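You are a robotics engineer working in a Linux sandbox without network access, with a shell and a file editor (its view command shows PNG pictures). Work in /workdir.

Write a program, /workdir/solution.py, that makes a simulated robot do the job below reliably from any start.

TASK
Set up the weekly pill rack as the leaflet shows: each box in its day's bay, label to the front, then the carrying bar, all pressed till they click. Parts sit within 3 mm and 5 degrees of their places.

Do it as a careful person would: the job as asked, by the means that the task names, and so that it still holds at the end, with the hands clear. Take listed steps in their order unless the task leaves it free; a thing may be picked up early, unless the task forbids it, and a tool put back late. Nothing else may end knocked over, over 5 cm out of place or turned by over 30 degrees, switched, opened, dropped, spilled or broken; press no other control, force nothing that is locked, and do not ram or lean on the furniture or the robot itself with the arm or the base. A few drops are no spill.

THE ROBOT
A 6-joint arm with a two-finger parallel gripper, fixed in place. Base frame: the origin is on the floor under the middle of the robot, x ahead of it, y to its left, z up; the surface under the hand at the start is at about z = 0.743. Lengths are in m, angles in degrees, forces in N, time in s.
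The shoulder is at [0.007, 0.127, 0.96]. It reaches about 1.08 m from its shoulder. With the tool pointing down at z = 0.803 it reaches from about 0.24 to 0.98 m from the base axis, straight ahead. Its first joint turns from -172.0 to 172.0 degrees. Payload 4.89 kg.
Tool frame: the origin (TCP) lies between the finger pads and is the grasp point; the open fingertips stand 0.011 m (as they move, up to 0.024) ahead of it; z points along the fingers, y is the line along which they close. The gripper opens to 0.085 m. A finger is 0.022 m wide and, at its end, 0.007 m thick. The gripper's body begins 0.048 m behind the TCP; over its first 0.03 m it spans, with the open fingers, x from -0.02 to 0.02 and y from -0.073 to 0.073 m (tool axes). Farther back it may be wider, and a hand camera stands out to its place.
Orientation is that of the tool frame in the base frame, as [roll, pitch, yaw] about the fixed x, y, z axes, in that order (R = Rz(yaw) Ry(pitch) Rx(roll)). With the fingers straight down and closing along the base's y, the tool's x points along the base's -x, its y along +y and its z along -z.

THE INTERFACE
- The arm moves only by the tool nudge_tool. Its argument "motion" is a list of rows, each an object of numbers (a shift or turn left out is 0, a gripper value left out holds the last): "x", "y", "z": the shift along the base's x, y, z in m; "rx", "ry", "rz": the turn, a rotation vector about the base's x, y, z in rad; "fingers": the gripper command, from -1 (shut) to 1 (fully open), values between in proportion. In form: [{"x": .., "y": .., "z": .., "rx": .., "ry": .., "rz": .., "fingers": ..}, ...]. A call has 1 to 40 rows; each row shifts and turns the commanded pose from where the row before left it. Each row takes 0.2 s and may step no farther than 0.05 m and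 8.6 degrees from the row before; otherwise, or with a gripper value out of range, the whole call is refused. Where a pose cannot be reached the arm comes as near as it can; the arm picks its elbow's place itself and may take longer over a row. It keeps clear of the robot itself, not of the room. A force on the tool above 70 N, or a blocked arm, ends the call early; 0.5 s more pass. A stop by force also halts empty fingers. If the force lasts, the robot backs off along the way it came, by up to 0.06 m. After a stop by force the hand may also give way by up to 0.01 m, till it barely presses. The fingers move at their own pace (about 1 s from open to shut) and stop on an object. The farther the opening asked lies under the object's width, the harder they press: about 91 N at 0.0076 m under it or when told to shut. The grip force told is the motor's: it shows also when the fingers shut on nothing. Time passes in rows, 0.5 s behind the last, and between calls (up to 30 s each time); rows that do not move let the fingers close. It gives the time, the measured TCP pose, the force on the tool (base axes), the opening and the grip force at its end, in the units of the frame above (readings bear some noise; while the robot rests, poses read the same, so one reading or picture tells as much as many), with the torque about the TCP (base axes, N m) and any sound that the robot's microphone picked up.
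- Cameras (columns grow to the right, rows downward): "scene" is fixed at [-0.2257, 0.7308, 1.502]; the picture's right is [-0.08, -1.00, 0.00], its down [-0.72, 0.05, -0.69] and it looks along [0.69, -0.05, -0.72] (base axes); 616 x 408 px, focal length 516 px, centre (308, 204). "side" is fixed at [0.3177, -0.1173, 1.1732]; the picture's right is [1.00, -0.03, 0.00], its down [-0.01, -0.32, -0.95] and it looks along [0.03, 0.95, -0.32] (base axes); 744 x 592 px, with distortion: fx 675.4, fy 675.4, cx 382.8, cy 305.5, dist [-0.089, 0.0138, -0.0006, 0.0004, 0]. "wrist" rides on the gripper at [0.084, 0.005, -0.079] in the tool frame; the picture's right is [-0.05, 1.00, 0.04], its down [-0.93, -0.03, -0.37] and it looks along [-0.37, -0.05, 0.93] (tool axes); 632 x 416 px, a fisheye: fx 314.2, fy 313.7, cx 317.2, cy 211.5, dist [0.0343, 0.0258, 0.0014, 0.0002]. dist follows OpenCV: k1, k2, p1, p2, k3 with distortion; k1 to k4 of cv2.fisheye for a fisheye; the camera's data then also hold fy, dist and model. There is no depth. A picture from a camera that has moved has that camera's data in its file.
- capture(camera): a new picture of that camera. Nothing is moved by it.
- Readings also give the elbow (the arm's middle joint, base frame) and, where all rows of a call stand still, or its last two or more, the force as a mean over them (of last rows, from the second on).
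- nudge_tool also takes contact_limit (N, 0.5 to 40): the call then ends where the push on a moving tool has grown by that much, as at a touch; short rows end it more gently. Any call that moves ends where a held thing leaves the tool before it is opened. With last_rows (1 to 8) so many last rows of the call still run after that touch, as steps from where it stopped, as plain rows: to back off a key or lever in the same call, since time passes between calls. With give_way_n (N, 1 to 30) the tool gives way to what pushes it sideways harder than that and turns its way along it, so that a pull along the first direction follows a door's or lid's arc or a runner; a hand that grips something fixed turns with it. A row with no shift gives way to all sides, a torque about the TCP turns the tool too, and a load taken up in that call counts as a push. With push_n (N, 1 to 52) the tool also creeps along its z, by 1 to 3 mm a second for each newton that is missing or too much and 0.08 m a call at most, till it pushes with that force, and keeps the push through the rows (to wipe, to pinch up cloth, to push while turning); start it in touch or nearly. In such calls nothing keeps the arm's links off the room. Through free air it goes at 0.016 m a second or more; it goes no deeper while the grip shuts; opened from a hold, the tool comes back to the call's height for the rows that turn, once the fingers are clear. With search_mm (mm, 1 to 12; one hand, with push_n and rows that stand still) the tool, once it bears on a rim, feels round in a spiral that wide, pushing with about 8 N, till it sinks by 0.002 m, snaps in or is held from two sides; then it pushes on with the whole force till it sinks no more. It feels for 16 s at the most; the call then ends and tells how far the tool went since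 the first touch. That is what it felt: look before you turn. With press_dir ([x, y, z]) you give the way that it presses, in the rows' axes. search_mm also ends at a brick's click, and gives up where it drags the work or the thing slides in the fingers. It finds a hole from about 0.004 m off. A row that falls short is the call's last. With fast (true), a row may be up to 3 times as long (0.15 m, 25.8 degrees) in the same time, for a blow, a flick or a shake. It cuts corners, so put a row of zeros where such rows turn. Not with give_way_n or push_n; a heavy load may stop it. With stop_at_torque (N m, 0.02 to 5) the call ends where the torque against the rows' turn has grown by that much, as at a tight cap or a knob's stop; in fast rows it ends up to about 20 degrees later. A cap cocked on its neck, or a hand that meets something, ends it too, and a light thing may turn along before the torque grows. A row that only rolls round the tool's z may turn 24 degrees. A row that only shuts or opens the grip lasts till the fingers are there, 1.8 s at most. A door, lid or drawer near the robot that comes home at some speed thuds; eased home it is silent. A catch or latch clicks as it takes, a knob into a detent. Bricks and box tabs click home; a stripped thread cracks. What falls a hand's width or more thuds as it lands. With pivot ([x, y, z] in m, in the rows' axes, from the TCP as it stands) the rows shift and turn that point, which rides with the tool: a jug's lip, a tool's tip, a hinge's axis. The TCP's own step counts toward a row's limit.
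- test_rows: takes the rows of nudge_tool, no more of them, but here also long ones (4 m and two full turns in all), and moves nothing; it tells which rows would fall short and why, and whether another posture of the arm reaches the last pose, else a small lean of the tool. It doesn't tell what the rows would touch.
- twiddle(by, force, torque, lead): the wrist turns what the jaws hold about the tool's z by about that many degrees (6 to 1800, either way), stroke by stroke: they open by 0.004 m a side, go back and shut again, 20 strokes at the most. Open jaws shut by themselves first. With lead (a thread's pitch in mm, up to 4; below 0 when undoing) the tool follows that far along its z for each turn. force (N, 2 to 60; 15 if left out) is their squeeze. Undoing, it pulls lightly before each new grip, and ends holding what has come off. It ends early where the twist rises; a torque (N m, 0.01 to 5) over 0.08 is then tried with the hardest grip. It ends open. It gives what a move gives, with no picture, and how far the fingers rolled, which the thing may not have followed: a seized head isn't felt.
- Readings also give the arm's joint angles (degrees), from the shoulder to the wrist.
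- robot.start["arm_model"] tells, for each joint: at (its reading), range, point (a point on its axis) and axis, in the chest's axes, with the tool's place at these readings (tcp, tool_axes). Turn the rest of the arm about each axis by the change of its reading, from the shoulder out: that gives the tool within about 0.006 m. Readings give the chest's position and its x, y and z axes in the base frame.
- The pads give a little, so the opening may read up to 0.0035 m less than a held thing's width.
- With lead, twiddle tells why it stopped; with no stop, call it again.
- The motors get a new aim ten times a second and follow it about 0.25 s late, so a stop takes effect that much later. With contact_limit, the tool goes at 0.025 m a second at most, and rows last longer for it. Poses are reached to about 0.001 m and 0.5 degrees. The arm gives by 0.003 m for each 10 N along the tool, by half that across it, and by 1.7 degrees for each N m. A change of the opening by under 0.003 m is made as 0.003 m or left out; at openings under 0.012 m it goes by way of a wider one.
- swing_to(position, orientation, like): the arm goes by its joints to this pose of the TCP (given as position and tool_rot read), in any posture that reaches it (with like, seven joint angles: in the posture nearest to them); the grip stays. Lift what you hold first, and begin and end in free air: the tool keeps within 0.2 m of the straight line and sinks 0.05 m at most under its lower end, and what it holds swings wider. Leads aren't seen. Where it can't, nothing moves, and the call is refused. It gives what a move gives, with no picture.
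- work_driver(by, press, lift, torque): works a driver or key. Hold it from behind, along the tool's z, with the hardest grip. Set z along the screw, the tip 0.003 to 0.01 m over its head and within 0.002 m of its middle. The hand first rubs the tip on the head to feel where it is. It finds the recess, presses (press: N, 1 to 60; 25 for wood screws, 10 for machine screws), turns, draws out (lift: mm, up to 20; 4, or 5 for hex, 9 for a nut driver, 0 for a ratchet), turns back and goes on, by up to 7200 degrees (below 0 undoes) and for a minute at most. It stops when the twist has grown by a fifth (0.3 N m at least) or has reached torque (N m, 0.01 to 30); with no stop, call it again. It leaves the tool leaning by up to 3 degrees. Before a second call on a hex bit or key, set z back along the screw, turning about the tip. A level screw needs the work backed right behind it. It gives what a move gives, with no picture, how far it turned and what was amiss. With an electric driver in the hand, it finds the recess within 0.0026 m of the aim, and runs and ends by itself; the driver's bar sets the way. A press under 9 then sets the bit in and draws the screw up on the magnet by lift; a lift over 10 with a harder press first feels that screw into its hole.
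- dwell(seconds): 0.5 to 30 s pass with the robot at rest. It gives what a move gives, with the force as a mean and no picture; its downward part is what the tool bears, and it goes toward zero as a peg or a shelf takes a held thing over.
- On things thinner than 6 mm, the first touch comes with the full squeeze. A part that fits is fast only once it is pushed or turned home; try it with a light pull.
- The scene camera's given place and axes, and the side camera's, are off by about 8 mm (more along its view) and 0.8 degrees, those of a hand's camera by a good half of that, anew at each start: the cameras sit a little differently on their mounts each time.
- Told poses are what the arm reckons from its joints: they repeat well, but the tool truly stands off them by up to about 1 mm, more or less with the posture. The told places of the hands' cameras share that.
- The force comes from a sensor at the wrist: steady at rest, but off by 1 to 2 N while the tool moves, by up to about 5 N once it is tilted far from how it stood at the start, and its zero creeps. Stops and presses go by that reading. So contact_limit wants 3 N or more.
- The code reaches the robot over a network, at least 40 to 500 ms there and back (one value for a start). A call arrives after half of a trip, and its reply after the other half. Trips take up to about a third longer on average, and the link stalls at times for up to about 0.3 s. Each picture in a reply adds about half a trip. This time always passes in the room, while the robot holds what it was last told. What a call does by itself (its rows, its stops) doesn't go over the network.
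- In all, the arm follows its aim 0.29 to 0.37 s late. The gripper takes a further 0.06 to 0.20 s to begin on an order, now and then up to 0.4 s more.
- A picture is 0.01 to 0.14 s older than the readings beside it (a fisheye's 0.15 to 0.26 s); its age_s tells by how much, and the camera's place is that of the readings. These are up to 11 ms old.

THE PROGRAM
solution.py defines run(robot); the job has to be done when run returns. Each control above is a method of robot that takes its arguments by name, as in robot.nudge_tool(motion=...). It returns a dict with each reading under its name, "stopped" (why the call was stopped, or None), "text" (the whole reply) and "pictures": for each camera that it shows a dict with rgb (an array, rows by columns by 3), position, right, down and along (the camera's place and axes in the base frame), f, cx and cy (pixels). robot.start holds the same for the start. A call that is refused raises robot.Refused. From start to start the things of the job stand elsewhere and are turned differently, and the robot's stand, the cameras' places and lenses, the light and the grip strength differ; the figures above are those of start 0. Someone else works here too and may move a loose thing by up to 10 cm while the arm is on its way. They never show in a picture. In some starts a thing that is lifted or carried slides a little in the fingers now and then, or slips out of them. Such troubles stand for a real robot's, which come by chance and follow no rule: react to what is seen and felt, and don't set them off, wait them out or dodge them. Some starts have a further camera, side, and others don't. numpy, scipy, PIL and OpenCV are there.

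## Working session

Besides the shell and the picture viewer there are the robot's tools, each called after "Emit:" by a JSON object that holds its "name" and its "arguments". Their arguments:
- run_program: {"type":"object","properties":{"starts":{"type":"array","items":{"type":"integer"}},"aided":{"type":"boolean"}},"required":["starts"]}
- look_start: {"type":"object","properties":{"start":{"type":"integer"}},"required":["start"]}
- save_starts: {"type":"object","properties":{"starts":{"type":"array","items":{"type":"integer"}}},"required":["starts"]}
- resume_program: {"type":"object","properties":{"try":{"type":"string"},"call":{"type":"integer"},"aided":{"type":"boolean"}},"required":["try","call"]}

Start 0 reads:
time: 0.0
position: [0.4881, 0.3244, 1.0796]
tool_rot: [-180.0, 0.0, 180.0]
force: [0.0, 0.0, 0.0]
moment: [0.0, 0.0, 0.0]
gripper_width: 0.0852
grasp_force: 0.0
joint angles: [22.7, 4.5, 0.0, 94.6, 99.1, 90.0, 22.7]
elbow: [0.0879, 0.0192, 1.3838]
chest position: [0.0001, -0.0002, 0.9601]
chest axes: [[1.0, 0.0, 0.0], [0.0, 1.0, 0.0], [0.0, 0.0, 1.0]]
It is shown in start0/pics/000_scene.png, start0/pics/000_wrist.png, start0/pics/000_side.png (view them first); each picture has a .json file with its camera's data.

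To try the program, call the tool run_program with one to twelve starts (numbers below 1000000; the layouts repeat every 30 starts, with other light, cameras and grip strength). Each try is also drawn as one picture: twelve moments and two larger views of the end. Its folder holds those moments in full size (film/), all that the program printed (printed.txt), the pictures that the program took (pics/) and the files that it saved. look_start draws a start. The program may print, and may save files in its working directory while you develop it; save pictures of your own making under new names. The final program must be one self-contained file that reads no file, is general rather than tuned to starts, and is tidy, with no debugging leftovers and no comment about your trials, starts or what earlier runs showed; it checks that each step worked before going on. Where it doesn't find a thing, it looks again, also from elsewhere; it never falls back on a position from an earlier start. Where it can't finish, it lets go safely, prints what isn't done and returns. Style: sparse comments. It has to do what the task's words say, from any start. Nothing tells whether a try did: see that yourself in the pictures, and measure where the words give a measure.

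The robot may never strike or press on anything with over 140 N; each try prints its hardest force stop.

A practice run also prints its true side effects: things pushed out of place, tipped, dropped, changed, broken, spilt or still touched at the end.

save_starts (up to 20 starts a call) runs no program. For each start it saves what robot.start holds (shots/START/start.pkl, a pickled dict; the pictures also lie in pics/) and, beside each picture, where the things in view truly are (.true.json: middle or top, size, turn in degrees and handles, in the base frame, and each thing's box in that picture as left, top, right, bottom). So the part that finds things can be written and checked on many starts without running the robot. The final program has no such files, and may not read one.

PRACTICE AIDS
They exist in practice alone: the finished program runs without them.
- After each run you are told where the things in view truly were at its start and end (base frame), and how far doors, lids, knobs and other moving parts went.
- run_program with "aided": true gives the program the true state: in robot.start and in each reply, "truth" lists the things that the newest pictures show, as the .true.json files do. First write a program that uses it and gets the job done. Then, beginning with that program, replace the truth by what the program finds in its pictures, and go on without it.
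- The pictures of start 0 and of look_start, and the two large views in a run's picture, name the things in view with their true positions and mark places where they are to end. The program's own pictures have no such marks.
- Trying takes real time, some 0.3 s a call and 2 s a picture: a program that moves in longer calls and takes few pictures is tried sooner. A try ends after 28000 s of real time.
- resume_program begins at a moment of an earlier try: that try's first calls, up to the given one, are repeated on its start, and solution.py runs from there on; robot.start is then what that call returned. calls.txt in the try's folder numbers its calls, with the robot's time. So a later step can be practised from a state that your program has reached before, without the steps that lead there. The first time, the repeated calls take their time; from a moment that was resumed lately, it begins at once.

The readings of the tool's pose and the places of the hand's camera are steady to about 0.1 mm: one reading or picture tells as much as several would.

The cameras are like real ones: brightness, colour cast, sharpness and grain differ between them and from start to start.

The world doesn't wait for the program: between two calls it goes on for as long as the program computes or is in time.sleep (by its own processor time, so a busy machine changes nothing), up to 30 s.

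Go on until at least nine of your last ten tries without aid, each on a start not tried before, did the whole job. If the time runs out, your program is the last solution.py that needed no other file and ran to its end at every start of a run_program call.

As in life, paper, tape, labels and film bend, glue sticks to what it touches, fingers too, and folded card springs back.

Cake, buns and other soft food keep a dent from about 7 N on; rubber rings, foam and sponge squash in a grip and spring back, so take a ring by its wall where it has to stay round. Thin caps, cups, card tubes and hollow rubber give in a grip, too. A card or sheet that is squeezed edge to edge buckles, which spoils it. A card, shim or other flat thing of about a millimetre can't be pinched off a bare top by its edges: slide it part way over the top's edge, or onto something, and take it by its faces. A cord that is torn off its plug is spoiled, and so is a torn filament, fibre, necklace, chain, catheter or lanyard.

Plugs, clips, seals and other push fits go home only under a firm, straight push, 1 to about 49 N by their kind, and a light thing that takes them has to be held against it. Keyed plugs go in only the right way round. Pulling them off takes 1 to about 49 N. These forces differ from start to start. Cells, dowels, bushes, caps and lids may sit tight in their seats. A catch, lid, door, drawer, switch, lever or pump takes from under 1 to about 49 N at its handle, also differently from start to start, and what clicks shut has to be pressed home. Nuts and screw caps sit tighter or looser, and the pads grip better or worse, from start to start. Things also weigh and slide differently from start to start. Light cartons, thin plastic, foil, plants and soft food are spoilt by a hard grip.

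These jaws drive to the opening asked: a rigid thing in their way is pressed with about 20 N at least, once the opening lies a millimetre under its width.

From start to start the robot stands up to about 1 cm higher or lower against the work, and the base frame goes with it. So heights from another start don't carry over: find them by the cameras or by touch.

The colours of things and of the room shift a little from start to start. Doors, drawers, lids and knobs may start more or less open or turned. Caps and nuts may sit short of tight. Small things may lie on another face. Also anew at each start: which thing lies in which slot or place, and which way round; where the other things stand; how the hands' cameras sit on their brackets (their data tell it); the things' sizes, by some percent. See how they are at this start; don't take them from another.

```bash
cd /workdir; ls -laR . | head -50; for f in start0/pics/*.json; do echo $f; cat $f; echo; done; nproc; free -g; python3 -c "import cv2, scipy, numpy; print(cv2.__version__, scipy.__version__, numpy.__version__)"
```

```text
.:
total 16
drwxr-xr-x  4 agent agent 4096 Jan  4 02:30 .
drwxr-xr-x 22 root  root  4096 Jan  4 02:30 ..
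drwxr-xr-x  2 agent agent 4096 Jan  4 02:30 pics
drwxr-xr-x  3 agent agent 4096 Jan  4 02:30 start0

./pics:
total 8
drwxr-xr-x 2 agent agent 4096 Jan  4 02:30 .
drwxr-xr-x 4 agent agent 4096 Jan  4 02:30 ..

./start0:
total 12
drwxr-xr-x 3 agent agent 4096 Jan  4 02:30 .
drwxr-xr-x 4 agent agent 4096 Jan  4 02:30 ..
drwxr-xr-x 2 agent agent 4096 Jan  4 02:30 pics

./start0/pics:
total 1464
drwxr-xr-x 2 agent agent   4096 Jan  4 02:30 .
drwxr-xr-x 3 agent agent   4096 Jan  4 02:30 ..
-rw-r--r-- 1 agent agent    197 Jan  1  1970 000_scene.json
-rw-r--r-- 1 agent agent 428596 Jan  1  1970 000_scene.png
-rw-r--r-- 1 agent agent    276 Jan  1  1970 000_side.json
-rw-r--r-- 1 agent agent 629700 Jan  1  1970 000_side.png
-rw-r--r-- 1 agent agent    273 Jan  1  1970 000_wrist.json
-rw-r--r-- 1 agent agent 415686 Jan  1  1970 000_wrist.png
start0/pics/000_scene.json
{"position": [-0.2257, 0.7308, 1.502], "right": [-0.0754, -0.9972, 0.0], "down": [-0.7208, 0.0545, -0.691], "along": [0.689, -0.0521, -0.7229], "f": 516.0, "cx": 308.0, "cy": 204.0, "age_s": 0.065}
start0/pics/000_side.json
{"position": [0.3177, -0.1173, 1.1732], "right": [0.9994, -0.0343, 0.0], "down": [-0.011, -0.3205, -0.9472], "along": [0.0324, 0.9466, -0.3207], "f": 675.4, "cx": 382.8, "cy": 305.5, "fy": 675.4, "dist": [-0.089, 0.0138, -0.0006, 0.0004, 0], "model": "radial", "age_s": 0.054}
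start0/pics/000_wrist.json
{"position": [0.4038, 0.3299, 1.1582], "right": [0.0501, 0.998, -0.0369], "down": [0.9296, -0.0331, 0.367], "along": [0.3651, -0.0527, -0.9295], "f": 314.2, "cx": 317.2, "cy": 211.5, "fy": 313.7, "dist": [0.0343, 0.0258, 0.0014, 0.0002], "model": "fisheye", "age_s": 0.202}
2
               total        used        free      shared  buff/cache   available
Mem:               3           0           3           0           0           3
Swap:              0           0           0
4.12.0 1.16.1 2.3.5
```

View /workdir/start0/pics/000_scene.png

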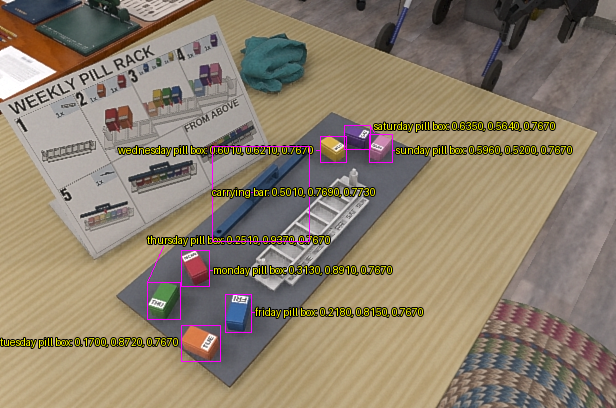

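View /workdir/start0/pics/000_wrist.png

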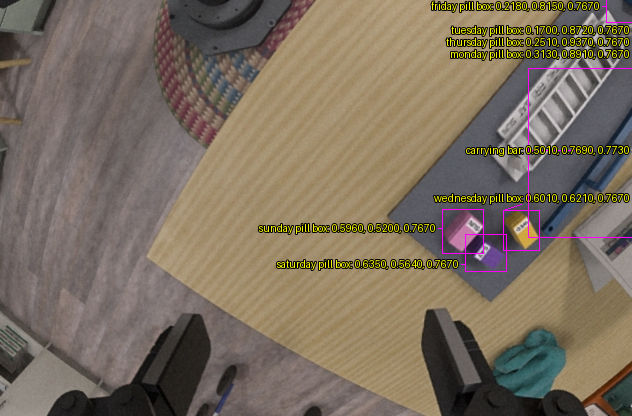

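View /workdir/start0/pics/000_side.png

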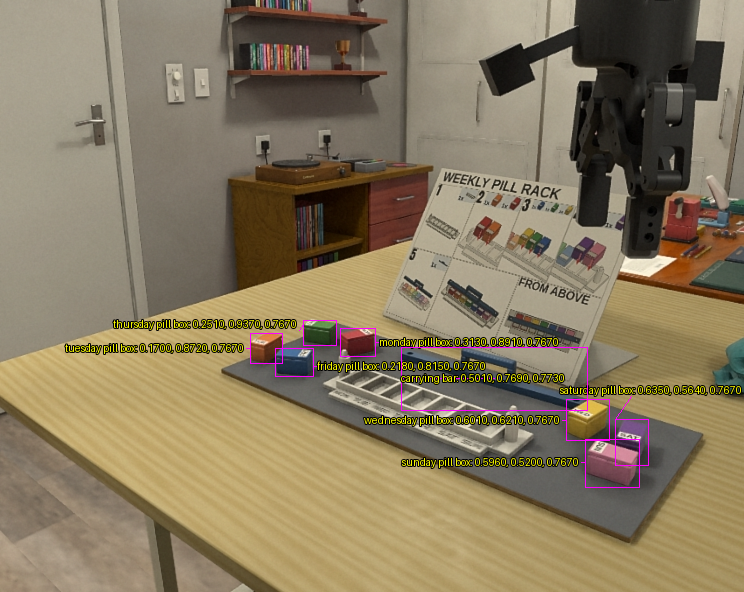

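Emit:
{"name": "save_starts", "arguments": {"starts": [0,1,2,3,4,5,6,7,8,9,10,11,12,13,14]}}

```text
shots/0: start.pkl, pics/000_scene.true.json, pics/000_wrist.true.json, pics/000_side.true.json
shots/1: start.pkl, pics/000_scene.true.json, pics/000_wrist.true.json, pics/000_side.true.json
shots/2: start.pkl, pics/000_scene.true.json, pics/000_wrist.true.json, pics/000_side.true.json
shots/3: start.pkl, pics/000_scene.true.json, pics/000_wrist.true.json, pics/000_side.true.json
shots/4: start.pkl, pics/000_scene.true.json, pics/000_wrist.true.json, pics/000_side.true.json
shots/5: start.pkl, pics/000_scene.true.json, pics/000_wrist.true.json, pics/000_side.true.json
shots/6: start.pkl, pics/000_scene.true.json, pics/000_wrist.true.json, pics/000_side.true.json
shots/7: start.pkl, pics/000_scene.true.json, pics/000_wrist.true.json, pics/000_side.true.json
shots/8: start.pkl, pics/000_scene.true.json, pics/000_wrist.true.json, pics/000_side.true.json
shots/9: start.pkl, pics/000_scene.true.json, pics/000_wrist.true.json, pics/000_side.true.json
shots/10: start.pkl, pics/000_scene.true.json, pics/000_wrist.true.json, pics/000_side.true.json
shots/11: start.pkl, pics/000_scene.true.json, pics/000_wrist.true.json, pics/000_side.true.json
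shots/12: start.pkl, pics/000_scene.true.json, pics/000_wrist.true.json, pics/000_side.true.json
shots/13: start.pkl, pics/000_scene.true.json, pics/000_wrist.true.json, pics/000_side.true.json
shots/14: start.pkl, pics/000_scene.true.json, pics/000_wrist.true.json, pics/000_side.true.json
```

```bash
cd /workdir; ls -R shots | head -40; cat shots/0/pics/*scene.true.json; python3 -c "
import pickle
d=pickle.load(open('shots/0/start.pkl','rb'))
for k,v in d.items():
    if k!='pictures': print(k,':',v)
for k,v in d['pictures'].items(): print(k,{a:(b if a!='rgb' else b.shape) for a,b in v.items()})
"
```

```text
shots:
0
1
10
11
12
13
14
2
3
4
5
6
7
8
9

shots/0:
pics
start.pkl

shots/0/pics:
000_scene.json
000_scene.png
000_scene.true.json
000_side.json
000_side.png
000_side.true.json
000_wrist.json
000_wrist.png
000_wrist.true.json

shots/1:
pics
start.pkl

shots/1/pics:
000_scene.json
000_scene.png
000_scene.true.json
{"time_s": 0.0, "things": [{"name": "monday pill box", "centre": [0.313, 0.891, 0.767], "size": [0.028, 0.049, 0.031], "yaw": 117.0, "tilt": 0, "foot_top_z": [0.751, 0.782], "box": [181, 250, 209, 286]}, {"name": "tuesday pill box", "centre": [0.17, 0.872, 0.767], "size": [0.028, 0.049, 0.031], "yaw": -29.0, "tilt": 0, "foot_top_z": [0.751, 0.782], "box": [181, 325, 220, 361]}, {"name": "wednesday pill box", "centre": [0.601, 0.621, 0.767], "size": [0.028, 0.049, 0.031], "yaw": -50.0, "tilt": 0, "foot_top_z": [0.751, 0.782], "box": [320, 136, 346, 162]}, {"name": "thursday pill box", "centre": [0.251, 0.937, 0.767], "size": [0.028, 0.049, 0.031], "yaw": -112.0, "tilt": 0, "foot_top_z": [0.751, 0.782], "box": [147, 282, 180, 319]}, {"name": "friday pill box", "centre": [0.218, 0.815, 0.767], "size": [0.028, 0.049, 0.031], "yaw": 77.0, "tilt": 0, "foot_top_z":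 [0.751, 0.782], "box": [225, 294, 251, 332]}, {"name": "saturday pill box", "centre": [0.635, 0.564, 0.767], "size": [0.028, 0.049, 0.031], "yaw": -32.0, "tilt": 0, "foot_top_z": [0.751, 0.782], "box": [344, 125, 370, 149]}, {"name": "sunday pill box", "centre": [0.596, 0.52, 0.767], "size": [0.028, 0.049, 0.031], "yaw": -127.0, "tilt": 0, "foot_top_z": [0.751, 0.782], "box": [369, 134, 392, 162]}, {"name": "carrying bar", "centre": [0.501, 0.769, 0.773], "size": [0.294, 0.017, 0.043], "yaw": 141.0, "tilt": 0, "foot_top_z": [0.751, 0.794], "box": [212, 146, 309, 241]}]}stopped : None
text : time: 0.0
position: [0.4881, 0.3244, 1.0796]
tool_rot: [-180.0, 0.0, 180.0]
force: [0.0, 0.0, 0.0]
moment: [0.0, 0.0, 0.0]
gripper_width: 0.0852
grasp_force: 0.0
joint angles: [22.7, 4.5, 0.0, 94.6, 99.1, 90.0, 22.7]
elbow: [0.0879, 0.0192, 1.3838]
chest position: [0.0001, -0.0002, 0.9601]
chest axes: [[1.0, 0.0, 0.0], [0.0, 1.0, 0.0], [0.0, 0.0, 1.0]]
time : 0.0
position : [0.4881, 0.3244, 1.0796]
tool_rot : [-180.0, 0.0, 180.0]
force : [0.0, 0.0, 0.0]
moment : [0.0, 0.0, 0.0]
gripper_width : 0.0852
grasp_force : 0.0
joint angles : [22.7, 4.5, 0.0, 94.6, 99.1, 90.0, 22.7]
elbow : [0.0879, 0.0192, 1.3838]
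chest position : [0.0001, -0.0002, 0.9601]
chest axes : [[1.0, 0.0, 0.0], [0.0, 1.0, 0.0], [0.0, 0.0, 1.0]]
arm_model : {'at': [22.72, 4.51, 0.0, 94.58, 99.06, 90.0, 22.74], 'range': [[-170.0, 170.0], [-95.0, 112.0], [0.0, 0.0], [2.0, 164.0], [-66.0, 273.0], [-170.0, 170.0], [-175.0, 175.0]], 'point': [[0.06, 0.0, 0.0], [0.0067, 0.1273, 0.0], [0.0067, 0.1273, 0.0], [0.0882, 0.0194, 0.4237], [0.4452, 0.1689, 0.3617], [0.3961, 0.286, 0.3617], [0.4883, 0.3246, 0.2616]], 'axis': [[0.0, 0.0, 1.0], [-0.3862, 0.9224, 0.0], [0.0, 0.0, 0.0], [-0.3862, 0.9224, 0.0], [0.3862, -0.9224, 0.0], [-0.9224, -0.3862, 0.0007], [-0.0006, -0.0003, -1.0]], 'slides': [False, False, False, False, False, False, False], 'tcp': [0.4882, 0.3246, 0.1196], 'tool_axes': [[-1.0, 0.0004, 0.0006], [0.0004, 1.0, -0.0003], [-0.0006, -0.0003, -1.0]]}
scene {'position': array([-0.2257,  0.7308,  1.502 ]), 'right': array([-0.0754, -0.9972,  0.    ]), 'down': array([-0.7208,  0.0545, -0.691 ]), 'along': array([ 0.689 , -0.0521, -0.7229]), 'f': 516.0, 'cx': 308.0, 'cy': 204.0, 'age_s': 0.065, 'rgb': (408, 616, 3)}
wrist {'position': array([0.4038, 0.3299, 1.1582]), 'right': array([ 0.0501,  0.998 , -0.0369]), 'down': array([ 0.9296, -0.0331,  0.367 ]), 'along': array([ 0.3651, -0.0527, -0.9295]), 'f': 314.2, 'cx': 317.2, 'cy': 211.5, 'fy': 313.7, 'dist': array([0.0343, 0.0258, 0.0014, 0.0002]), 'model': 'fisheye', 'age_s': 0.202, 'rgb': (416, 632, 3)}
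side {'position': array([ 0.3177, -0.1173,  1.1732]), 'right': array([ 0.9994, -0.0343,  0.    ]), 'down': array([-0.011 , -0.3205, -0.9472]), 'along': array([ 0.0324,  0.9466, -0.3207]), 'f': 675.4, 'cx': 382.8, 'cy': 305.5, 'fy': 675.4, 'dist': array([-0.089 ,  0.0138, -0.0006,  0.0004,  0.    ]), 'model': 'radial', 'age_s': 0.054, 'rgb': (592, 744, 3)}
```

Emit:
{"name": "save_starts", "arguments": {"starts": [15,16,17,18,19,20,21,22,23,24,25,26,27,28,29]}}

```text
shots/15: start.pkl, pics/000_scene.true.json, pics/000_wrist.true.json, pics/000_side.true.json
shots/16: start.pkl, pics/000_scene.true.json, pics/000_wrist.true.json, pics/000_side.true.json
shots/17: start.pkl, pics/000_scene.true.json, pics/000_wrist.true.json, pics/000_side.true.json
shots/18: start.pkl, pics/000_scene.true.json, pics/000_wrist.true.json, pics/000_side.true.json
shots/19: start.pkl, pics/000_scene.true.json, pics/000_wrist.true.json, pics/000_side.true.json
shots/20: start.pkl, pics/000_scene.true.json, pics/000_wrist.true.json, pics/000_side.true.json
shots/21: start.pkl, pics/000_scene.true.json, pics/000_wrist.true.json, pics/000_side.true.json
shots/22: start.pkl, pics/000_scene.true.json, pics/000_wrist.true.json, pics/000_side.true.json
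shots/23: start.pkl, pics/000_scene.true.json, pics/000_wrist.true.json, pics/000_side.true.json
shots/24: start.pkl, pics/000_scene.true.json, pics/000_wrist.true.json, pics/000_side.true.json
shots/25: start.pkl, pics/000_scene.true.json, pics/000_wrist.true.json, pics/000_side.true.json
shots/26: start.pkl, pics/000_scene.true.json, pics/000_wrist.true.json, pics/000_side.true.json
shots/27: start.pkl, pics/000_scene.true.json, pics/000_wrist.true.json, pics/000_side.true.json
shots/28: start.pkl, pics/000_scene.true.json, pics/000_wrist.true.json, pics/000_side.true.json
shots/29: start.pkl, pics/000_scene.true.json, pics/000_wrist.true.json, pics/000_side.true.json
```

```bash
cd /workdir; mkdir -p tmp; cat > mont.py <<'E'
import cv2, numpy as np, sys
def mont(ims, cols, scale=1):
    h=max(i.shape[0] for i in ims); w=max(i.shape[1] for i in ims)
    rows=(len(ims)+cols-1)//cols
    out=np.zeros((rows*h,cols*w,3),np.uint8)
    for k,i in enumerate(ims):
        out[(k//cols)*h:(k//cols)*h+i.shape[0],(k%cols)*w:(k%cols)*w+i.shape[1]]=i
    if scale!=1: out=cv2.resize(out,None,fx=scale,fy=scale,interpolation=cv2.INTER_AREA if scale<1 else cv2.INTER_CUBIC)
    return out
if __name__=='__main__':
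    cv2.imwrite(sys.argv[1],mont([cv2.imread(f) for f in sys.argv[4:]],int(sys.argv[2]),float(sys.argv[3])))
E
python3 mont.py tmp/a.png 3 1 $(for i in 0 1 2 3 4 5 6 7 8; do echo shots/$i/pics/000_scene.png; done)
python3 - <<'E'
import pickle, json, numpy as np
for s in range(30):
    d=pickle.load(open(f'shots/{s}/start.pkl','rb'))
    print(s,d['position'],d['tool_rot'],d['chest position'],{k:(v['rgb'].shape[:2],v['f'],v.get('model')) for k,v in d['pictures'].items()}, d['pictures']['scene']['position'])
    t=json.load(open(f'shots/{s}/pics/000_scene.true.json'))
    print('   ',[(x['name'][:3],x['centre'][:2],x['yaw'],x['tilt']) for x in t['things']], t['things'][0]['size'], t['things'][-1]['size'], t['things'][0]['foot_top_z'])
E
```

```text
0 [0.4881, 0.3244, 1.0796] [-180.0, 0.0, 180.0] [0.0001, -0.0002, 0.9601] {'scene': ((408, 616), 516.0, None), 'wrist': ((416, 632), 314.2, 'fisheye'), 'side': ((592, 744), 675.4, 'radial')} [-0.2257  0.7308  1.502 ]
    [('mon', [0.313, 0.891], 117.0, 0), ('tue', [0.17, 0.872], -29.0, 0), ('wed', [0.601, 0.621], -50.0, 0), ('thu', [0.251, 0.937], -112.0, 0), ('fri', [0.218, 0.815], 77.0, 0), ('sat', [0.635, 0.564], -32.0, 0), ('sun', [0.596, 0.52], -127.0, 0), ('car', [0.501, 0.769], 141.0, 0)] [0.028, 0.049, 0.031] [0.294, 0.017, 0.043] [0.751, 0.782]
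1 [0.5215, 0.1594, 1.0571] [-180.0, 0.1, 180.0] [-0.0001, -0.0002, 0.9601] {'scene': ((408, 616), 549.7, None), 'wrist': ((416, 632), 336.1, 'fisheye'), 'side': ((592, 744), 652.7, 'radial')} [0.8837 0.1813 1.6394]
    [('mon', [0.657, 0.483], -149.0, 0), ('tue', [0.663, 0.597], -59.0, 0), ('wed', [0.405, 0.856], -37.0, 0), ('thu', [0.317, 0.768], 125.0, 0), ('fri', [0.281, 0.808], 152.0, 0), ('sat', [0.344, 0.88], -122.0, 0), ('sun', [0.72, 0.551], -177.0, 0), ('car', [0.558, 0.745], 136.0, 0)] [0.029, 0.051, 0.032] [0.305, 0.018, 0.045] [0.755, 0.787]
2 [0.0816, 0.6199, 1.033] [-180.0, 0.0, 180.0] [-0.0, -0.0002, 0.96] {'scene': ((408, 616), 560.5, None), 'wrist': ((416, 632), 312.8, 'fisheye'), 'side': ((592, 744), 662.0, 'radial')} [ 0.4999 -0.0674  1.4844]
    [('mon', [0.331, 0.734], 2.0, 0), ('tue', [0.413, 0.813], -60.0, 0), ('wed', [0.351, 0.674], -46.0, 0), ('thu', [0.77, 0.465], 110.0, 0), ('fri', [0.665, 0.395], 130.0, 0), ('sat', [0.435, 0.772], 107.0, 0), ('sun', [0.724, 0.507], -21.0, 0), ('car', [0.589, 0.647], 136.0, 0)] [0.029, 0.05, 0.031] [0.297, 0.017, 0.044] [0.747, 0.778]
3 [0.3037, 0.4236, 1.0839] [180.0, -0.1, 179.9] [-0.0002, -0.0001, 0.9599] {'scene': ((408, 616), 458.7, None), 'wrist': ((416, 632), 329.0, 'fisheye'), 'side': ((592, 744), 728.5, 'radial')} [-0.0294  0.7134  1.5132]
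    [('mon', [0.413, 0.785], -13.0, 0), ('tue', [0.671, 0.332], -84.0, 0), ('wed', [0.774, 0.38], -36.0, 0), ('thu', [0.503, 0.749], -82.0, 0), ('fri', [0.395, 0.677], 95.0, 0), ('sat', [0.724, 0.423], -2.0, 0), ('sun', [0.32, 0.714], -89.0, 0), ('car', [0.626, 0.594], 137.0, 0), ('wei', [0.507, 0.519], -51.0, 0), ('gre', [0.553, 0.555], -51.0, 0)] [0.028, 0.049, 0.031] [0.612, 0.269, 0.008] [0.739, 0.77]
4 [0.2728, 0.5601, 1.0411] [180.0, 0.0, 180.0] [-0.0001, 0.0001, 0.96] {'scene': ((408, 616), 560.5, None), 'wrist': ((416, 632), 354.8, 'fisheye'), 'side': ((592, 744), 617.8, 'radial')} [ 0.7579 -0.344   1.6373]
    [('mon', [0.678, 0.392], 59.0, 0), ('tue', [0.32, 0.764], -151.0, 0), ('wed', [0.413, 0.85], -40.0, 0), ('thu', [0.805, 0.456], 141.0, 0), ('fri', [0.461, 0.785], 111.0, 0), ('sat', [0.727, 0.524], -79.0, 0), ('sun', [0.361, 0.72], 142.0, 0), ('car', [0.638, 0.674], -13.0, 0), ('wei', [0.517, 0.585], -45.0, 0), ('gre', [0.555, 0.622], -45.0, 0)] [0.03, 0.051, 0.032] [0.625, 0.242, 0.009] [0.74, 0.773]
5 [-0.007, 0.5027, 1.0631] [180.0, 0.0, 180.0] [-0.0001, 0.0, 0.96] {'scene': ((408, 616), 503.2, None), 'wrist': ((416, 632), 309.3, 'fisheye'), 'side': ((592, 744), 635.7, 'radial')} [ 0.6714 -0.0601  1.5961]
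    [('mon', [0.384, 0.75], 41.0, 0), ('tue', [0.649, 0.294], -58.0, 0), ('wed', [0.727, 0.375], -16.0, 0), ('thu', [0.344, 0.631], 125.0, 0), ('fri', [0.689, 0.434], 136.0, 0), ('sat', [0.302, 0.675], -138.0, 0), ('sun', [0.429, 0.694], -39.0, 0), ('car', [0.572, 0.58], 132.0, 0)] [0.03, 0.052, 0.033] [0.311, 0.018, 0.046] [0.741, 0.774]
6 [0.5312, 0.1798, 0.9977] [-180.0, 0.1, 180.0] [-0.0001, 0.0002, 0.96] {'scene': ((408, 616), 470.5, None), 'wrist': ((416, 632), 318.4, 'fisheye'), 'side': ((592, 744), 724.2, 'radial')} [-0.0306  0.6186  1.5318]
    [('mon', [0.346, 0.687], 148.0, 0), ('tue', [0.755, 0.342], 115.0, 0), ('wed', [0.355, 0.615], 174.0, 0), ('thu', [0.473, 0.685], -12.0, 0), ('fri', [0.733, 0.396], 83.0, 0), ('sat', [0.42, 0.727], 53.0, 0), ('sun', [0.663, 0.271], -21.0, 0), ('car', [0.607, 0.561], 129.0, 0), ('wei', [0.512, 0.471], -50.0, 0), ('gre', [0.555, 0.507], -50.0, 0)] [0.029, 0.05, 0.032] [0.601, 0.253, 0.007] [0.755, 0.787]
7 [0.4019, 0.3111, 1.0255] [180.0, 0.0, -180.0] [-0.0, 0.0, 0.96] {'scene': ((408, 616), 490.6, None), 'wrist': ((416, 632), 351.8, 'fisheye'), 'side': ((592, 744), 738.7, 'radial')} [-0.2416  0.8028  1.3759]
    [('mon', [0.649, 0.582], -8.0, 0), ('tue', [0.615, 0.46], 176.0, 0), ('wed', [0.208, 0.81], 123.0, 0), ('thu', [0.247, 0.771], 124.0, 0), ('fri', [0.702, 0.558], -154.0, 0), ('sat', [0.261, 0.881], -42.0, 0), ('sun', [0.333, 0.87], -76.0, 0), ('car', [0.488, 0.719], 140.0, 0), ('wei', [0.409, 0.629], -40.0, 0)] [0.029, 0.051, 0.032] [0.311, 0.083, 0.054] [0.748, 0.78]
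8 [0.4773, 0.2409, 0.9973] [180.0, 0.0, 180.0] [0.0, -0.0002, 0.9601] {'scene': ((408, 616), 560.5, None), 'wrist': ((416, 632), 343.3, 'fisheye'), 'side': ((592, 744), 746.1, 'radial')} [-0.3507  1.1371  1.5686]
    [('mon', [0.331, 0.799], 88.0, 0), ('tue', [0.435, 0.82], 140.0, 0), ('wed', [0.731, 0.506], 160.0, 0), ('thu', [0.348, 0.743], 117.0, 0), ('fri', [0.674, 0.444], -56.0, 0), ('sat', [0.683, 0.548], -62.0, 0), ('sun', [0.415, 0.884], 68.0, 0), ('car', [0.59, 0.703], 132.0, 0), ('wei', [0.495, 0.617], -48.0, 0)] [0.029, 0.051, 0.032] [0.311, 0.083, 0.054] [0.749, 0.781]
9 [0.5604, -0.0212, 1.0917] [-180.0, 0.0, -180.0] [0.0001, 0.0001, 0.9603] {'scene': ((408, 616), 560.5, None), 'wrist': ((416, 632), 314.6, 'fisheye'), 'side': ((592, 744), 717.0, 'radial')} [-0.3819  0.7671  1.76  ]
    [('mon', [0.382, 0.723], -57.0, 0), ('tue', [0.519, 0.764], -105.0, 0), ('wed', [0.763, 0.459], 118.0, 0), ('thu', [0.832, 0.443], -152.0, 0), ('fri', [0.729, 0.335], -113.0, 0), ('sat', [0.479, 0.824], -19.0, 0), ('sun', [0.426, 0.666], -129.0, 0), ('car', [0.672, 0.612], 128.0, 0)] [0.029, 0.05, 0.031] [0.296, 0.017, 0.044] [0.753, 0.785]
10 [0.547, 0.089, 1.012] [180.0, 0.0, 179.9] [0.0, -0.0, 0.9598] {'scene': ((408, 616), 452.2, None), 'wrist': ((416, 632), 317.6, 'fisheye'), 'side': ((592, 744), 647.8, 'radial')} [ 0.7191 -0.0396  1.5644]
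    [('mon', [0.427, 0.752], 162.0, 0), ('tue', [0.713, 0.414], -27.0, 0), ('wed', [0.773, 0.386], -77.0, 0), ('thu', [0.661, 0.305], -119.0, 0), ('fri', [0.357, 0.732], -176.0, 0), ('sat', [0.493, 0.742], 63.0, 0), ('sun', [0.378, 0.648], -132.0, 0), ('car', [0.621, 0.611], 124.0, 0)] [0.028, 0.049, 0.031] [0.291, 0.017, 0.043] [0.75, 0.781]
11 [0.3194, 0.3075, 1.0023] [-179.9, 0.1, -180.0] [-0.0, 0.0, 0.9602] {'scene': ((408, 616), 460.9, None), 'wrist': ((416, 632), 353.2, 'fisheye'), 'side': ((592, 744), 724.2, 'radial')} [0.8182 0.091  1.6193]
    [('mon', [0.773, 0.38], 141.0, 0), ('tue', [0.433, 0.76], 34.0, 0), ('wed', [0.341, 0.684], 45.0, 0), ('thu', [0.487, 0.708], -43.0, 0), ('fri', [0.398, 0.646], 120.0, 0), ('sat', [0.74, 0.439], -41.0, 0), ('sun', [0.684, 0.315], -19.0, 0), ('car', [0.608, 0.587], 129.0, 0), ('wei', [0.517, 0.505], -48.0, 0), ('gre', [0.561, 0.545], -48.0, 0)] [0.028, 0.048, 0.031] [0.563, 0.271, 0.007] [0.747, 0.777]
12 [0.2616, 0.4146, 1.0249] [-180.0, 0.1, -179.9] [0.0, -0.0001, 0.9599] {'scene': ((408, 616), 485.6, None), 'wrist': ((416, 632), 324.6, 'fisheye'), 'side': ((592, 744), 669.1, 'radial')} [-0.2421  0.7758  1.3566]
    [('mon', [0.664, 0.562], -77.0, 0), ('tue', [0.681, 0.506], -164.0, 0), ('wed', [0.342, 0.814], 171.0, 0), ('thu', [0.644, 0.42], 142.0, 0), ('fri', [0.19, 0.772], -71.0, 0), ('sat', [0.287, 0.865], 90.0, 0), ('sun', [0.274, 0.762], -42.0, 0), ('car', [0.495, 0.692], 144.0, 0), ('wei', [0.415, 0.605], -39.0, 0), ('gre', [0.45, 0.649], -39.0, 0)] [0.029, 0.05, 0.032] [0.633, 0.262, 0.008] [0.742, 0.774]
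13 [0.2825, 0.4709, 1.0269] [180.0, 0.1, 180.0] [0.0, 0.0, 0.96] {'scene': ((408, 616), 510.4, None), 'wrist': ((416, 632), 327.6, 'fisheye'), 'side': ((592, 744), 710.5, 'radial')} [ 0.5681 -0.1535  1.4532]
    [('mon', [0.322, 0.65], -33.0, 0), ('tue', [0.415, 0.734], -134.0, 0), ('wed', [0.363, 0.768], 170.0, 0), ('thu', [0.305, 0.707], 106.0, 0), ('fri', [0.623, 0.311], 10.0, 0), ('sat', [0.682, 0.459], -21.0, 0), ('sun', [0.734, 0.404], 115.0, 0), ('car', [0.552, 0.592], -49.0, 0), ('wei', [0.455, 0.504], -46.0, 0), ('gre', [0.497, 0.545], -46.0, 0)] [0.029, 0.051, 0.032] [0.575, 0.27, 0.008] [0.752, 0.784]
14 [0.3815, 0.3018, 1.084] [-180.0, 0.1, -179.9] [0.0, 0.0001, 0.9602] {'scene': ((408, 616), 543.2, None), 'wrist': ((416, 632), 337.6, 'fisheye'), 'side': ((592, 744), 696.8, 'radial')} [-0.2078  0.852   1.3956]
    [('mon', [0.293, 0.789], -148.0, 0), ('tue', [0.357, 0.885], 107.0, 0), ('wed', [0.697, 0.463], 94.0, 0), ('thu', [0.344, 0.756], 130.0, 0), ('fri', [0.416, 0.848], 58.0, 0), ('sat', [0.756, 0.529], 26.0, 0), ('sun', [0.701, 0.582], -7.0, 0), ('car', [0.569, 0.74], 134.0, 0)] [0.028, 0.048, 0.031] [0.289, 0.017, 0.043] [0.749, 0.78]
15 [0.1365, 0.56, 1.0229] [-180.0, 0.0, 180.0] [-0.0001, 0.0, 0.9598] {'scene': ((408, 616), 543.9, None), 'wrist': ((416, 632), 318.8, 'fisheye'), 'side': ((592, 744), 753.6, 'radial')} [ 0.4514 -0.047   1.3593]
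    [('mon', [0.263, 0.885], -81.0, 0), ('tue', [0.231, 0.72], 9.0, 0), ('wed', [0.62, 0.584], -143.0, 0), ('thu', [0.229, 0.787], -31.0, 0), ('fri', [0.311, 0.821], -99.0, 0), ('sat', [0.562, 0.442], 84.0, 0), ('sun', [0.676, 0.54], -120.0, 0), ('car', [0.471, 0.705], 142.0, 0), ('wei', [0.393, 0.621], -40.0, 0), ('gre', [0.426, 0.661], -40.0, 0)] [0.028, 0.048, 0.031] [0.607, 0.237, 0.008] [0.744, 0.775]
16 [0.6173, 0.1052, 0.9782] [180.0, 0.0, -180.0] [0.0002, -0.0001, 0.96] {'scene': ((408, 616), 502.6, None), 'wrist': ((416, 632), 320.9, 'fisheye'), 'side': ((592, 744), 724.2, 'radial')} [-0.1915  0.6916  1.4862]
    [('mon', [0.346, 0.888], -49.0, 0), ('tue', [0.396, 0.827], 2.0, 0), ('wed', [0.683, 0.506], 2.0, 0), ('thu', [0.728, 0.457], 130.0, 0), ('fri', [0.611, 0.421], 24.0, 0), ('sat', [0.304, 0.747], 131.0, 0), ('sun', [0.261, 0.798], -16.0, 0), ('car', [0.549, 0.702], 134.0, 0)] [0.028, 0.048, 0.031] [0.288, 0.017, 0.043] [0.739, 0.77]
17 [0.026, 0.4499, 0.9906] [-180.0, 0.0, -180.0] [-0.0, -0.0002, 0.9599] {'scene': ((408, 616), 547.7, None), 'wrist': ((416, 632), 332.2, 'fisheye'), 'side': ((592, 744), 713.2, 'radial')} [-0.1039  0.616   1.5878]
    [('mon', [0.722, 0.359], 76.0, 0), ('tue', [0.668, 0.405], -55.0, 0), ('wed', [0.412, 0.736], -37.0, 0), ('thu', [0.345, 0.631], 159.0, 0), ('fri', [0.463, 0.707], -73.0, 0), ('sat', [0.325, 0.683], 120.0, 0), ('sun', [0.661, 0.29], -77.0, 0), ('car', [0.595, 0.58], -39.0, 0)] [0.028, 0.049, 0.031] [0.291, 0.017, 0.043] [0.744, 0.775]
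18 [0.2267, 0.5745, 1.0336] [179.9, 0.0, 179.9] [0.0001, 0.0, 0.9599] {'scene': ((408, 616), 526.4, None), 'wrist': ((416, 632), 333.6, 'fisheye'), 'side': ((592, 744), 701.5, 'radial')} [ 0.612  -0.0349  1.3968]
    [('mon', [0.611, 0.569], -117.0, 0), ('tue', [0.225, 0.789], -65.0, 0), ('wed', [0.649, 0.526], -35.0, 0), ('thu', [0.281, 0.759], 148.0, 0), ('fri', [0.32, 0.88], -97.0, 0), ('sat', [0.383, 0.828], 128.0, 0), ('sun', [0.573, 0.437], 2.0, 0), ('car', [0.527, 0.703], 153.0, 0), ('wei', [0.413, 0.621], -44.0, 0), ('gre', [0.451, 0.66], -44.0, 0)] [0.028, 0.049, 0.031] [0.556, 0.253, 0.008] [0.74, 0.771]
19 [0.4048, 0.3852, 1.0047] [-180.0, 0.0, -180.0] [0.0, -0.0002, 0.9598] {'scene': ((408, 616), 527.8, None), 'wrist': ((416, 632), 349.0, 'fisheye'), 'side': ((592, 744), 708.2, 'radial')} [-0.282   0.6208  1.3391]
    [('mon', [0.556, 0.532], -54.0, 0), ('tue', [0.32, 0.804], 110.0, 0), ('wed', [0.631, 0.483], 128.0, 0), ('thu', [0.551, 0.417], -33.0, 0), ('fri', [0.187, 0.761], 101.0, 0), ('sat', [0.242, 0.848], -84.0, 0), ('sun', [0.24, 0.724], -43.0, 0), ('car', [0.479, 0.692], 140.0, 0), ('wei', [0.374, 0.591], -46.0, 0), ('gre', [0.415, 0.63], -46.0, 0)] [0.03, 0.051, 0.033] [0.568, 0.259, 0.009] [0.744, 0.777]
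20 [0.1612, 0.5622, 1.0315] [-180.0, 0.0, -180.0] [0.0, 0.0001, 0.96] {'scene': ((408, 616), 443.1, None), 'wrist': ((416, 632), 333.6, 'fisheye'), 'side': ((592, 744), 731.4, 'radial')} [-0.0744  0.8089  1.5598]
    [('mon', [0.27, 0.867], -22.0, 0), ('tue', [0.599, 0.585], -47.0, 0), ('wed', [0.264, 0.777], -21.0, 0), ('thu', [0.58, 0.44], -77.0, 0), ('fri', [0.205, 0.807], -52.0, 0), ('sat', [0.333, 0.841], 128.0, 0), ('sun', [0.643, 0.54], 1.0, 0), ('car', [0.479, 0.734], 141.0, 0), ('wei', [0.389, 0.635], -45.0, 0), ('gre', [0.425, 0.671], -45.0, 0)] [0.029, 0.05, 0.032] [0.556, 0.232, 0.008] [0.753, 0.785]
21 [0.1897, 0.5591, 0.9996] [-179.9, 0.0, 179.9] [-0.0001, 0.0, 0.9601] {'scene': ((408, 616), 502.0, None), 'wrist': ((416, 632), 341.8, 'fisheye'), 'side': ((592, 744), 738.7, 'radial')} [0.5903 0.0051 1.384 ]
    [('mon', [0.392, 0.851], -121.0, 0), ('tue', [0.656, 0.463], 132.0, 0), ('wed', [0.3, 0.772], -84.0, 0), ('thu', [0.716, 0.548], 67.0, 0), ('fri', [0.351, 0.92], -159.0, 0), ('sat', [0.281, 0.836], 73.0, 0), ('sun', [0.662, 0.569], -34.0, 0), ('car', [0.555, 0.725], 135.0, 0), ('wei', [0.46, 0.648], -44.0, 0), ('gre', [0.497, 0.686], -44.0, 0)] [0.028, 0.048, 0.031] [0.601, 0.243, 0.008] [0.742, 0.773]
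22 [-0.0586, 0.57, 0.9846] [180.0, 0.0, 180.0] [0.0001, 0.0, 0.9599] {'scene': ((408, 616), 560.5, None), 'wrist': ((416, 632), 344.4, 'fisheye'), 'side': ((592, 744), 724.2, 'radial')} [-0.1285  0.9722  1.532 ]
    [('mon', [0.788, 0.47], -18.0, 0), ('tue', [0.729, 0.495], 119.0, 0), ('wed', [0.35, 0.761], 130.0, 0), ('thu', [0.399, 0.714], -21.0, 0), ('fri', [0.473, 0.785], 88.0, 0), ('sat', [0.706, 0.376], 178.0, 0), ('sun', [0.426, 0.839], 100.0, 0), ('car', [0.643, 0.66], 141.0, 0)] [0.03, 0.052, 0.033] [0.31, 0.018, 0.046] [0.739, 0.772]
23 [0.3564, 0.4257, 1.0631] [179.9, 0.1, 180.0] [0.0, -0.0001, 0.9601] {'scene': ((408, 616), 479.0, None), 'wrist': ((416, 632), 325.7, 'fisheye'), 'side': ((592, 744), 753.6, 'radial')} [-0.2351  0.8399  1.503 ]
    [('mon', [0.125, 0.778], -50.0, 0), ('tue', [0.153, 0.746], -52.0, 0), ('wed', [0.586, 0.533], -46.0, 0), ('thu', [0.199, 0.807], -25.0, 0), ('fri', [0.537, 0.569], -78.0, 0), ('sat', [0.49, 0.465], 74.0, 0), ('sun', [0.191, 0.879], -135.0, 0), ('car', [0.397, 0.723], 134.0, 0), ('wei', [0.314, 0.609], -41.0, 0), ('gre', [0.351, 0.651], -41.0, 0)] [0.029, 0.051, 0.032] [0.557, 0.254, 0.009] [0.756, 0.788]
24 [0.4683, 0.2848, 1.0626] [180.0, 0.0, 180.0] [0.0, -0.0001, 0.9601] {'scene': ((408, 616), 471.7, None), 'wrist': ((416, 632), 334.9, 'fisheye'), 'side': ((592, 744), 714.4, 'radial')} [-0.075   0.7676  1.5013]
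    [('mon', [0.654, 0.344], 74.0, 0), ('tue', [0.748, 0.424], -20.0, 0), ('wed', [0.663, 0.457], 123.0, 0), ('thu', [0.373, 0.737], 117.0, 0), ('fri', [0.322, 0.668], 1.0, 0), ('sat', [0.266, 0.693], -177.0, 0), ('sun', [0.323, 0.779], 127.0, 0), ('car', [0.551, 0.615], 137.0, 0), ('wei', [0.463, 0.521], -43.0, 0), ('gre', [0.5, 0.561], -43.0, 0)] [0.03, 0.052, 0.033] [0.606, 0.249, 0.008] [0.751, 0.784]
25 [0.1824, 0.4254, 1.0518] [180.0, 0.1, -180.0] [0.0002, 0.0001, 0.96] {'scene': ((408, 616), 531.9, None), 'wrist': ((416, 632), 340.2, 'fisheye'), 'side': ((592, 744), 667.6, 'radial')} [-0.1529  0.5541  1.4575]
    [('mon', [0.676, 0.541], -37.0, 0), ('tue', [0.737, 0.511], 170.0, 0), ('wed', [0.655, 0.419], -175.0, 0), ('thu', [0.342, 0.821], 32.0, 0), ('fri', [0.249, 0.735], -41.0, 0), ('sat', [0.327, 0.719], 81.0, 0), ('sun', [0.392, 0.783], 160.0, 0), ('car', [0.528, 0.682], 136.0, 0), ('wei', [0.458, 0.578], -38.0, 0)] [0.028, 0.049, 0.031] [0.299, 0.08, 0.052] [0.746, 0.777]
26 [0.1763, 0.4374, 1.0638] [180.0, 0.0, -180.0] [-0.0001, 0.0002, 0.9601] {'scene': ((408, 616), 560.5, None), 'wrist': ((416, 632), 343.5, 'fisheye'), 'side': ((592, 744), 584.6, 'radial')} [-0.4368  0.8827  1.8043]
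    [('mon', [0.185, 0.809], -128.0, 0), ('tue', [0.238, 0.768], -71.0, 0), ('wed', [0.594, 0.46], -88.0, 0), ('thu', [0.314, 0.852], 21.0, 0), ('fri', [0.282, 0.908], -167.0, 0), ('sat', [0.698, 0.508], 148.0, 0), ('sun', [0.623, 0.552], 123.0, 0), ('car', [0.508, 0.727], 143.0, 0), ('wei', [0.412, 0.636], -43.0, 0)] [0.028, 0.048, 0.031] [0.297, 0.079, 0.051] [0.747, 0.778]
27 [0.2646, 0.404, 1.0906] [180.0, 0.0, -179.9] [0.0001, -0.0, 0.9599] {'scene': ((408, 616), 485.6, None), 'wrist': ((416, 632), 345.1, 'fisheye'), 'side': ((592, 744), 663.8, 'radial')} [-0.1266  0.6496  1.4491]
    [('mon', [0.752, 0.508], -28.0, 0), ('tue', [0.647, 0.429], 64.0, 0), ('wed', [0.683, 0.522], 119.0, 0), ('thu', [0.383, 0.825], -58.0, 0), ('fri', [0.268, 0.762], -55.0, 0), ('sat', [0.334, 0.738], -14.0, 0), ('sun', [0.33, 0.862], -53.0, 0), ('car', [0.579, 0.681], -27.0, 0), ('wei', [0.468, 0.591], -44.0, 0)] [0.028, 0.049, 0.031] [0.302, 0.08, 0.052] [0.748, 0.779]
28 [0.2506, 0.414, 1.0262] [-180.0, 0.0, 180.0] [0.0, 0.0001, 0.96] {'scene': ((408, 616), 430.1, None), 'wrist': ((416, 632), 348.4, 'fisheye'), 'side': ((592, 744), 716.9, 'radial')} [0.7068 0.2598 1.5948]
    [('mon', [0.258, 0.792], 133.0, 0), ('tue', [0.205, 0.837], -86.0, 0), ('wed', [0.271, 0.895], 105.0, 0), ('thu', [0.352, 0.879], 20.0, 0), ('fri', [0.656, 0.614], 138.0, 0), ('sat', [0.689, 0.558], -70.0, 0), ('sun', [0.654, 0.478], -100.0, 0), ('car', [0.515, 0.758], 141.0, 0), ('wei', [0.439, 0.664], -39.0, 0)] [0.03, 0.052, 0.033] [0.317, 0.085, 0.055] [0.742, 0.775]
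29 [0.0171, 0.5001, 1.0509] [-180.0, 0.0, 180.0] [0.0, 0.0, 0.9601] {'scene': ((408, 616), 494.1, None), 'wrist': ((416, 632), 324.1, 'fisheye'), 'side': ((592, 744), 731.4, 'radial')} [ 0.6008 -0.062   1.4481]
    [('mon', [0.251, 0.714], 124.0, 0), ('tue', [0.356, 0.778], -141.0, 0), ('wed', [0.658, 0.538], 126.0, 0), ('thu', [0.605, 0.386], -55.0, 0), ('fri', [0.287, 0.85], -10.0, 0), ('sat', [0.666, 0.477], 74.0, 0), ('sun', [0.226, 0.774], 95.0, 0), ('car', [0.494, 0.706], 130.0, 0)] [0.028, 0.049, 0.031] [0.292, 0.017, 0.043] [0.738, 0.769]
```

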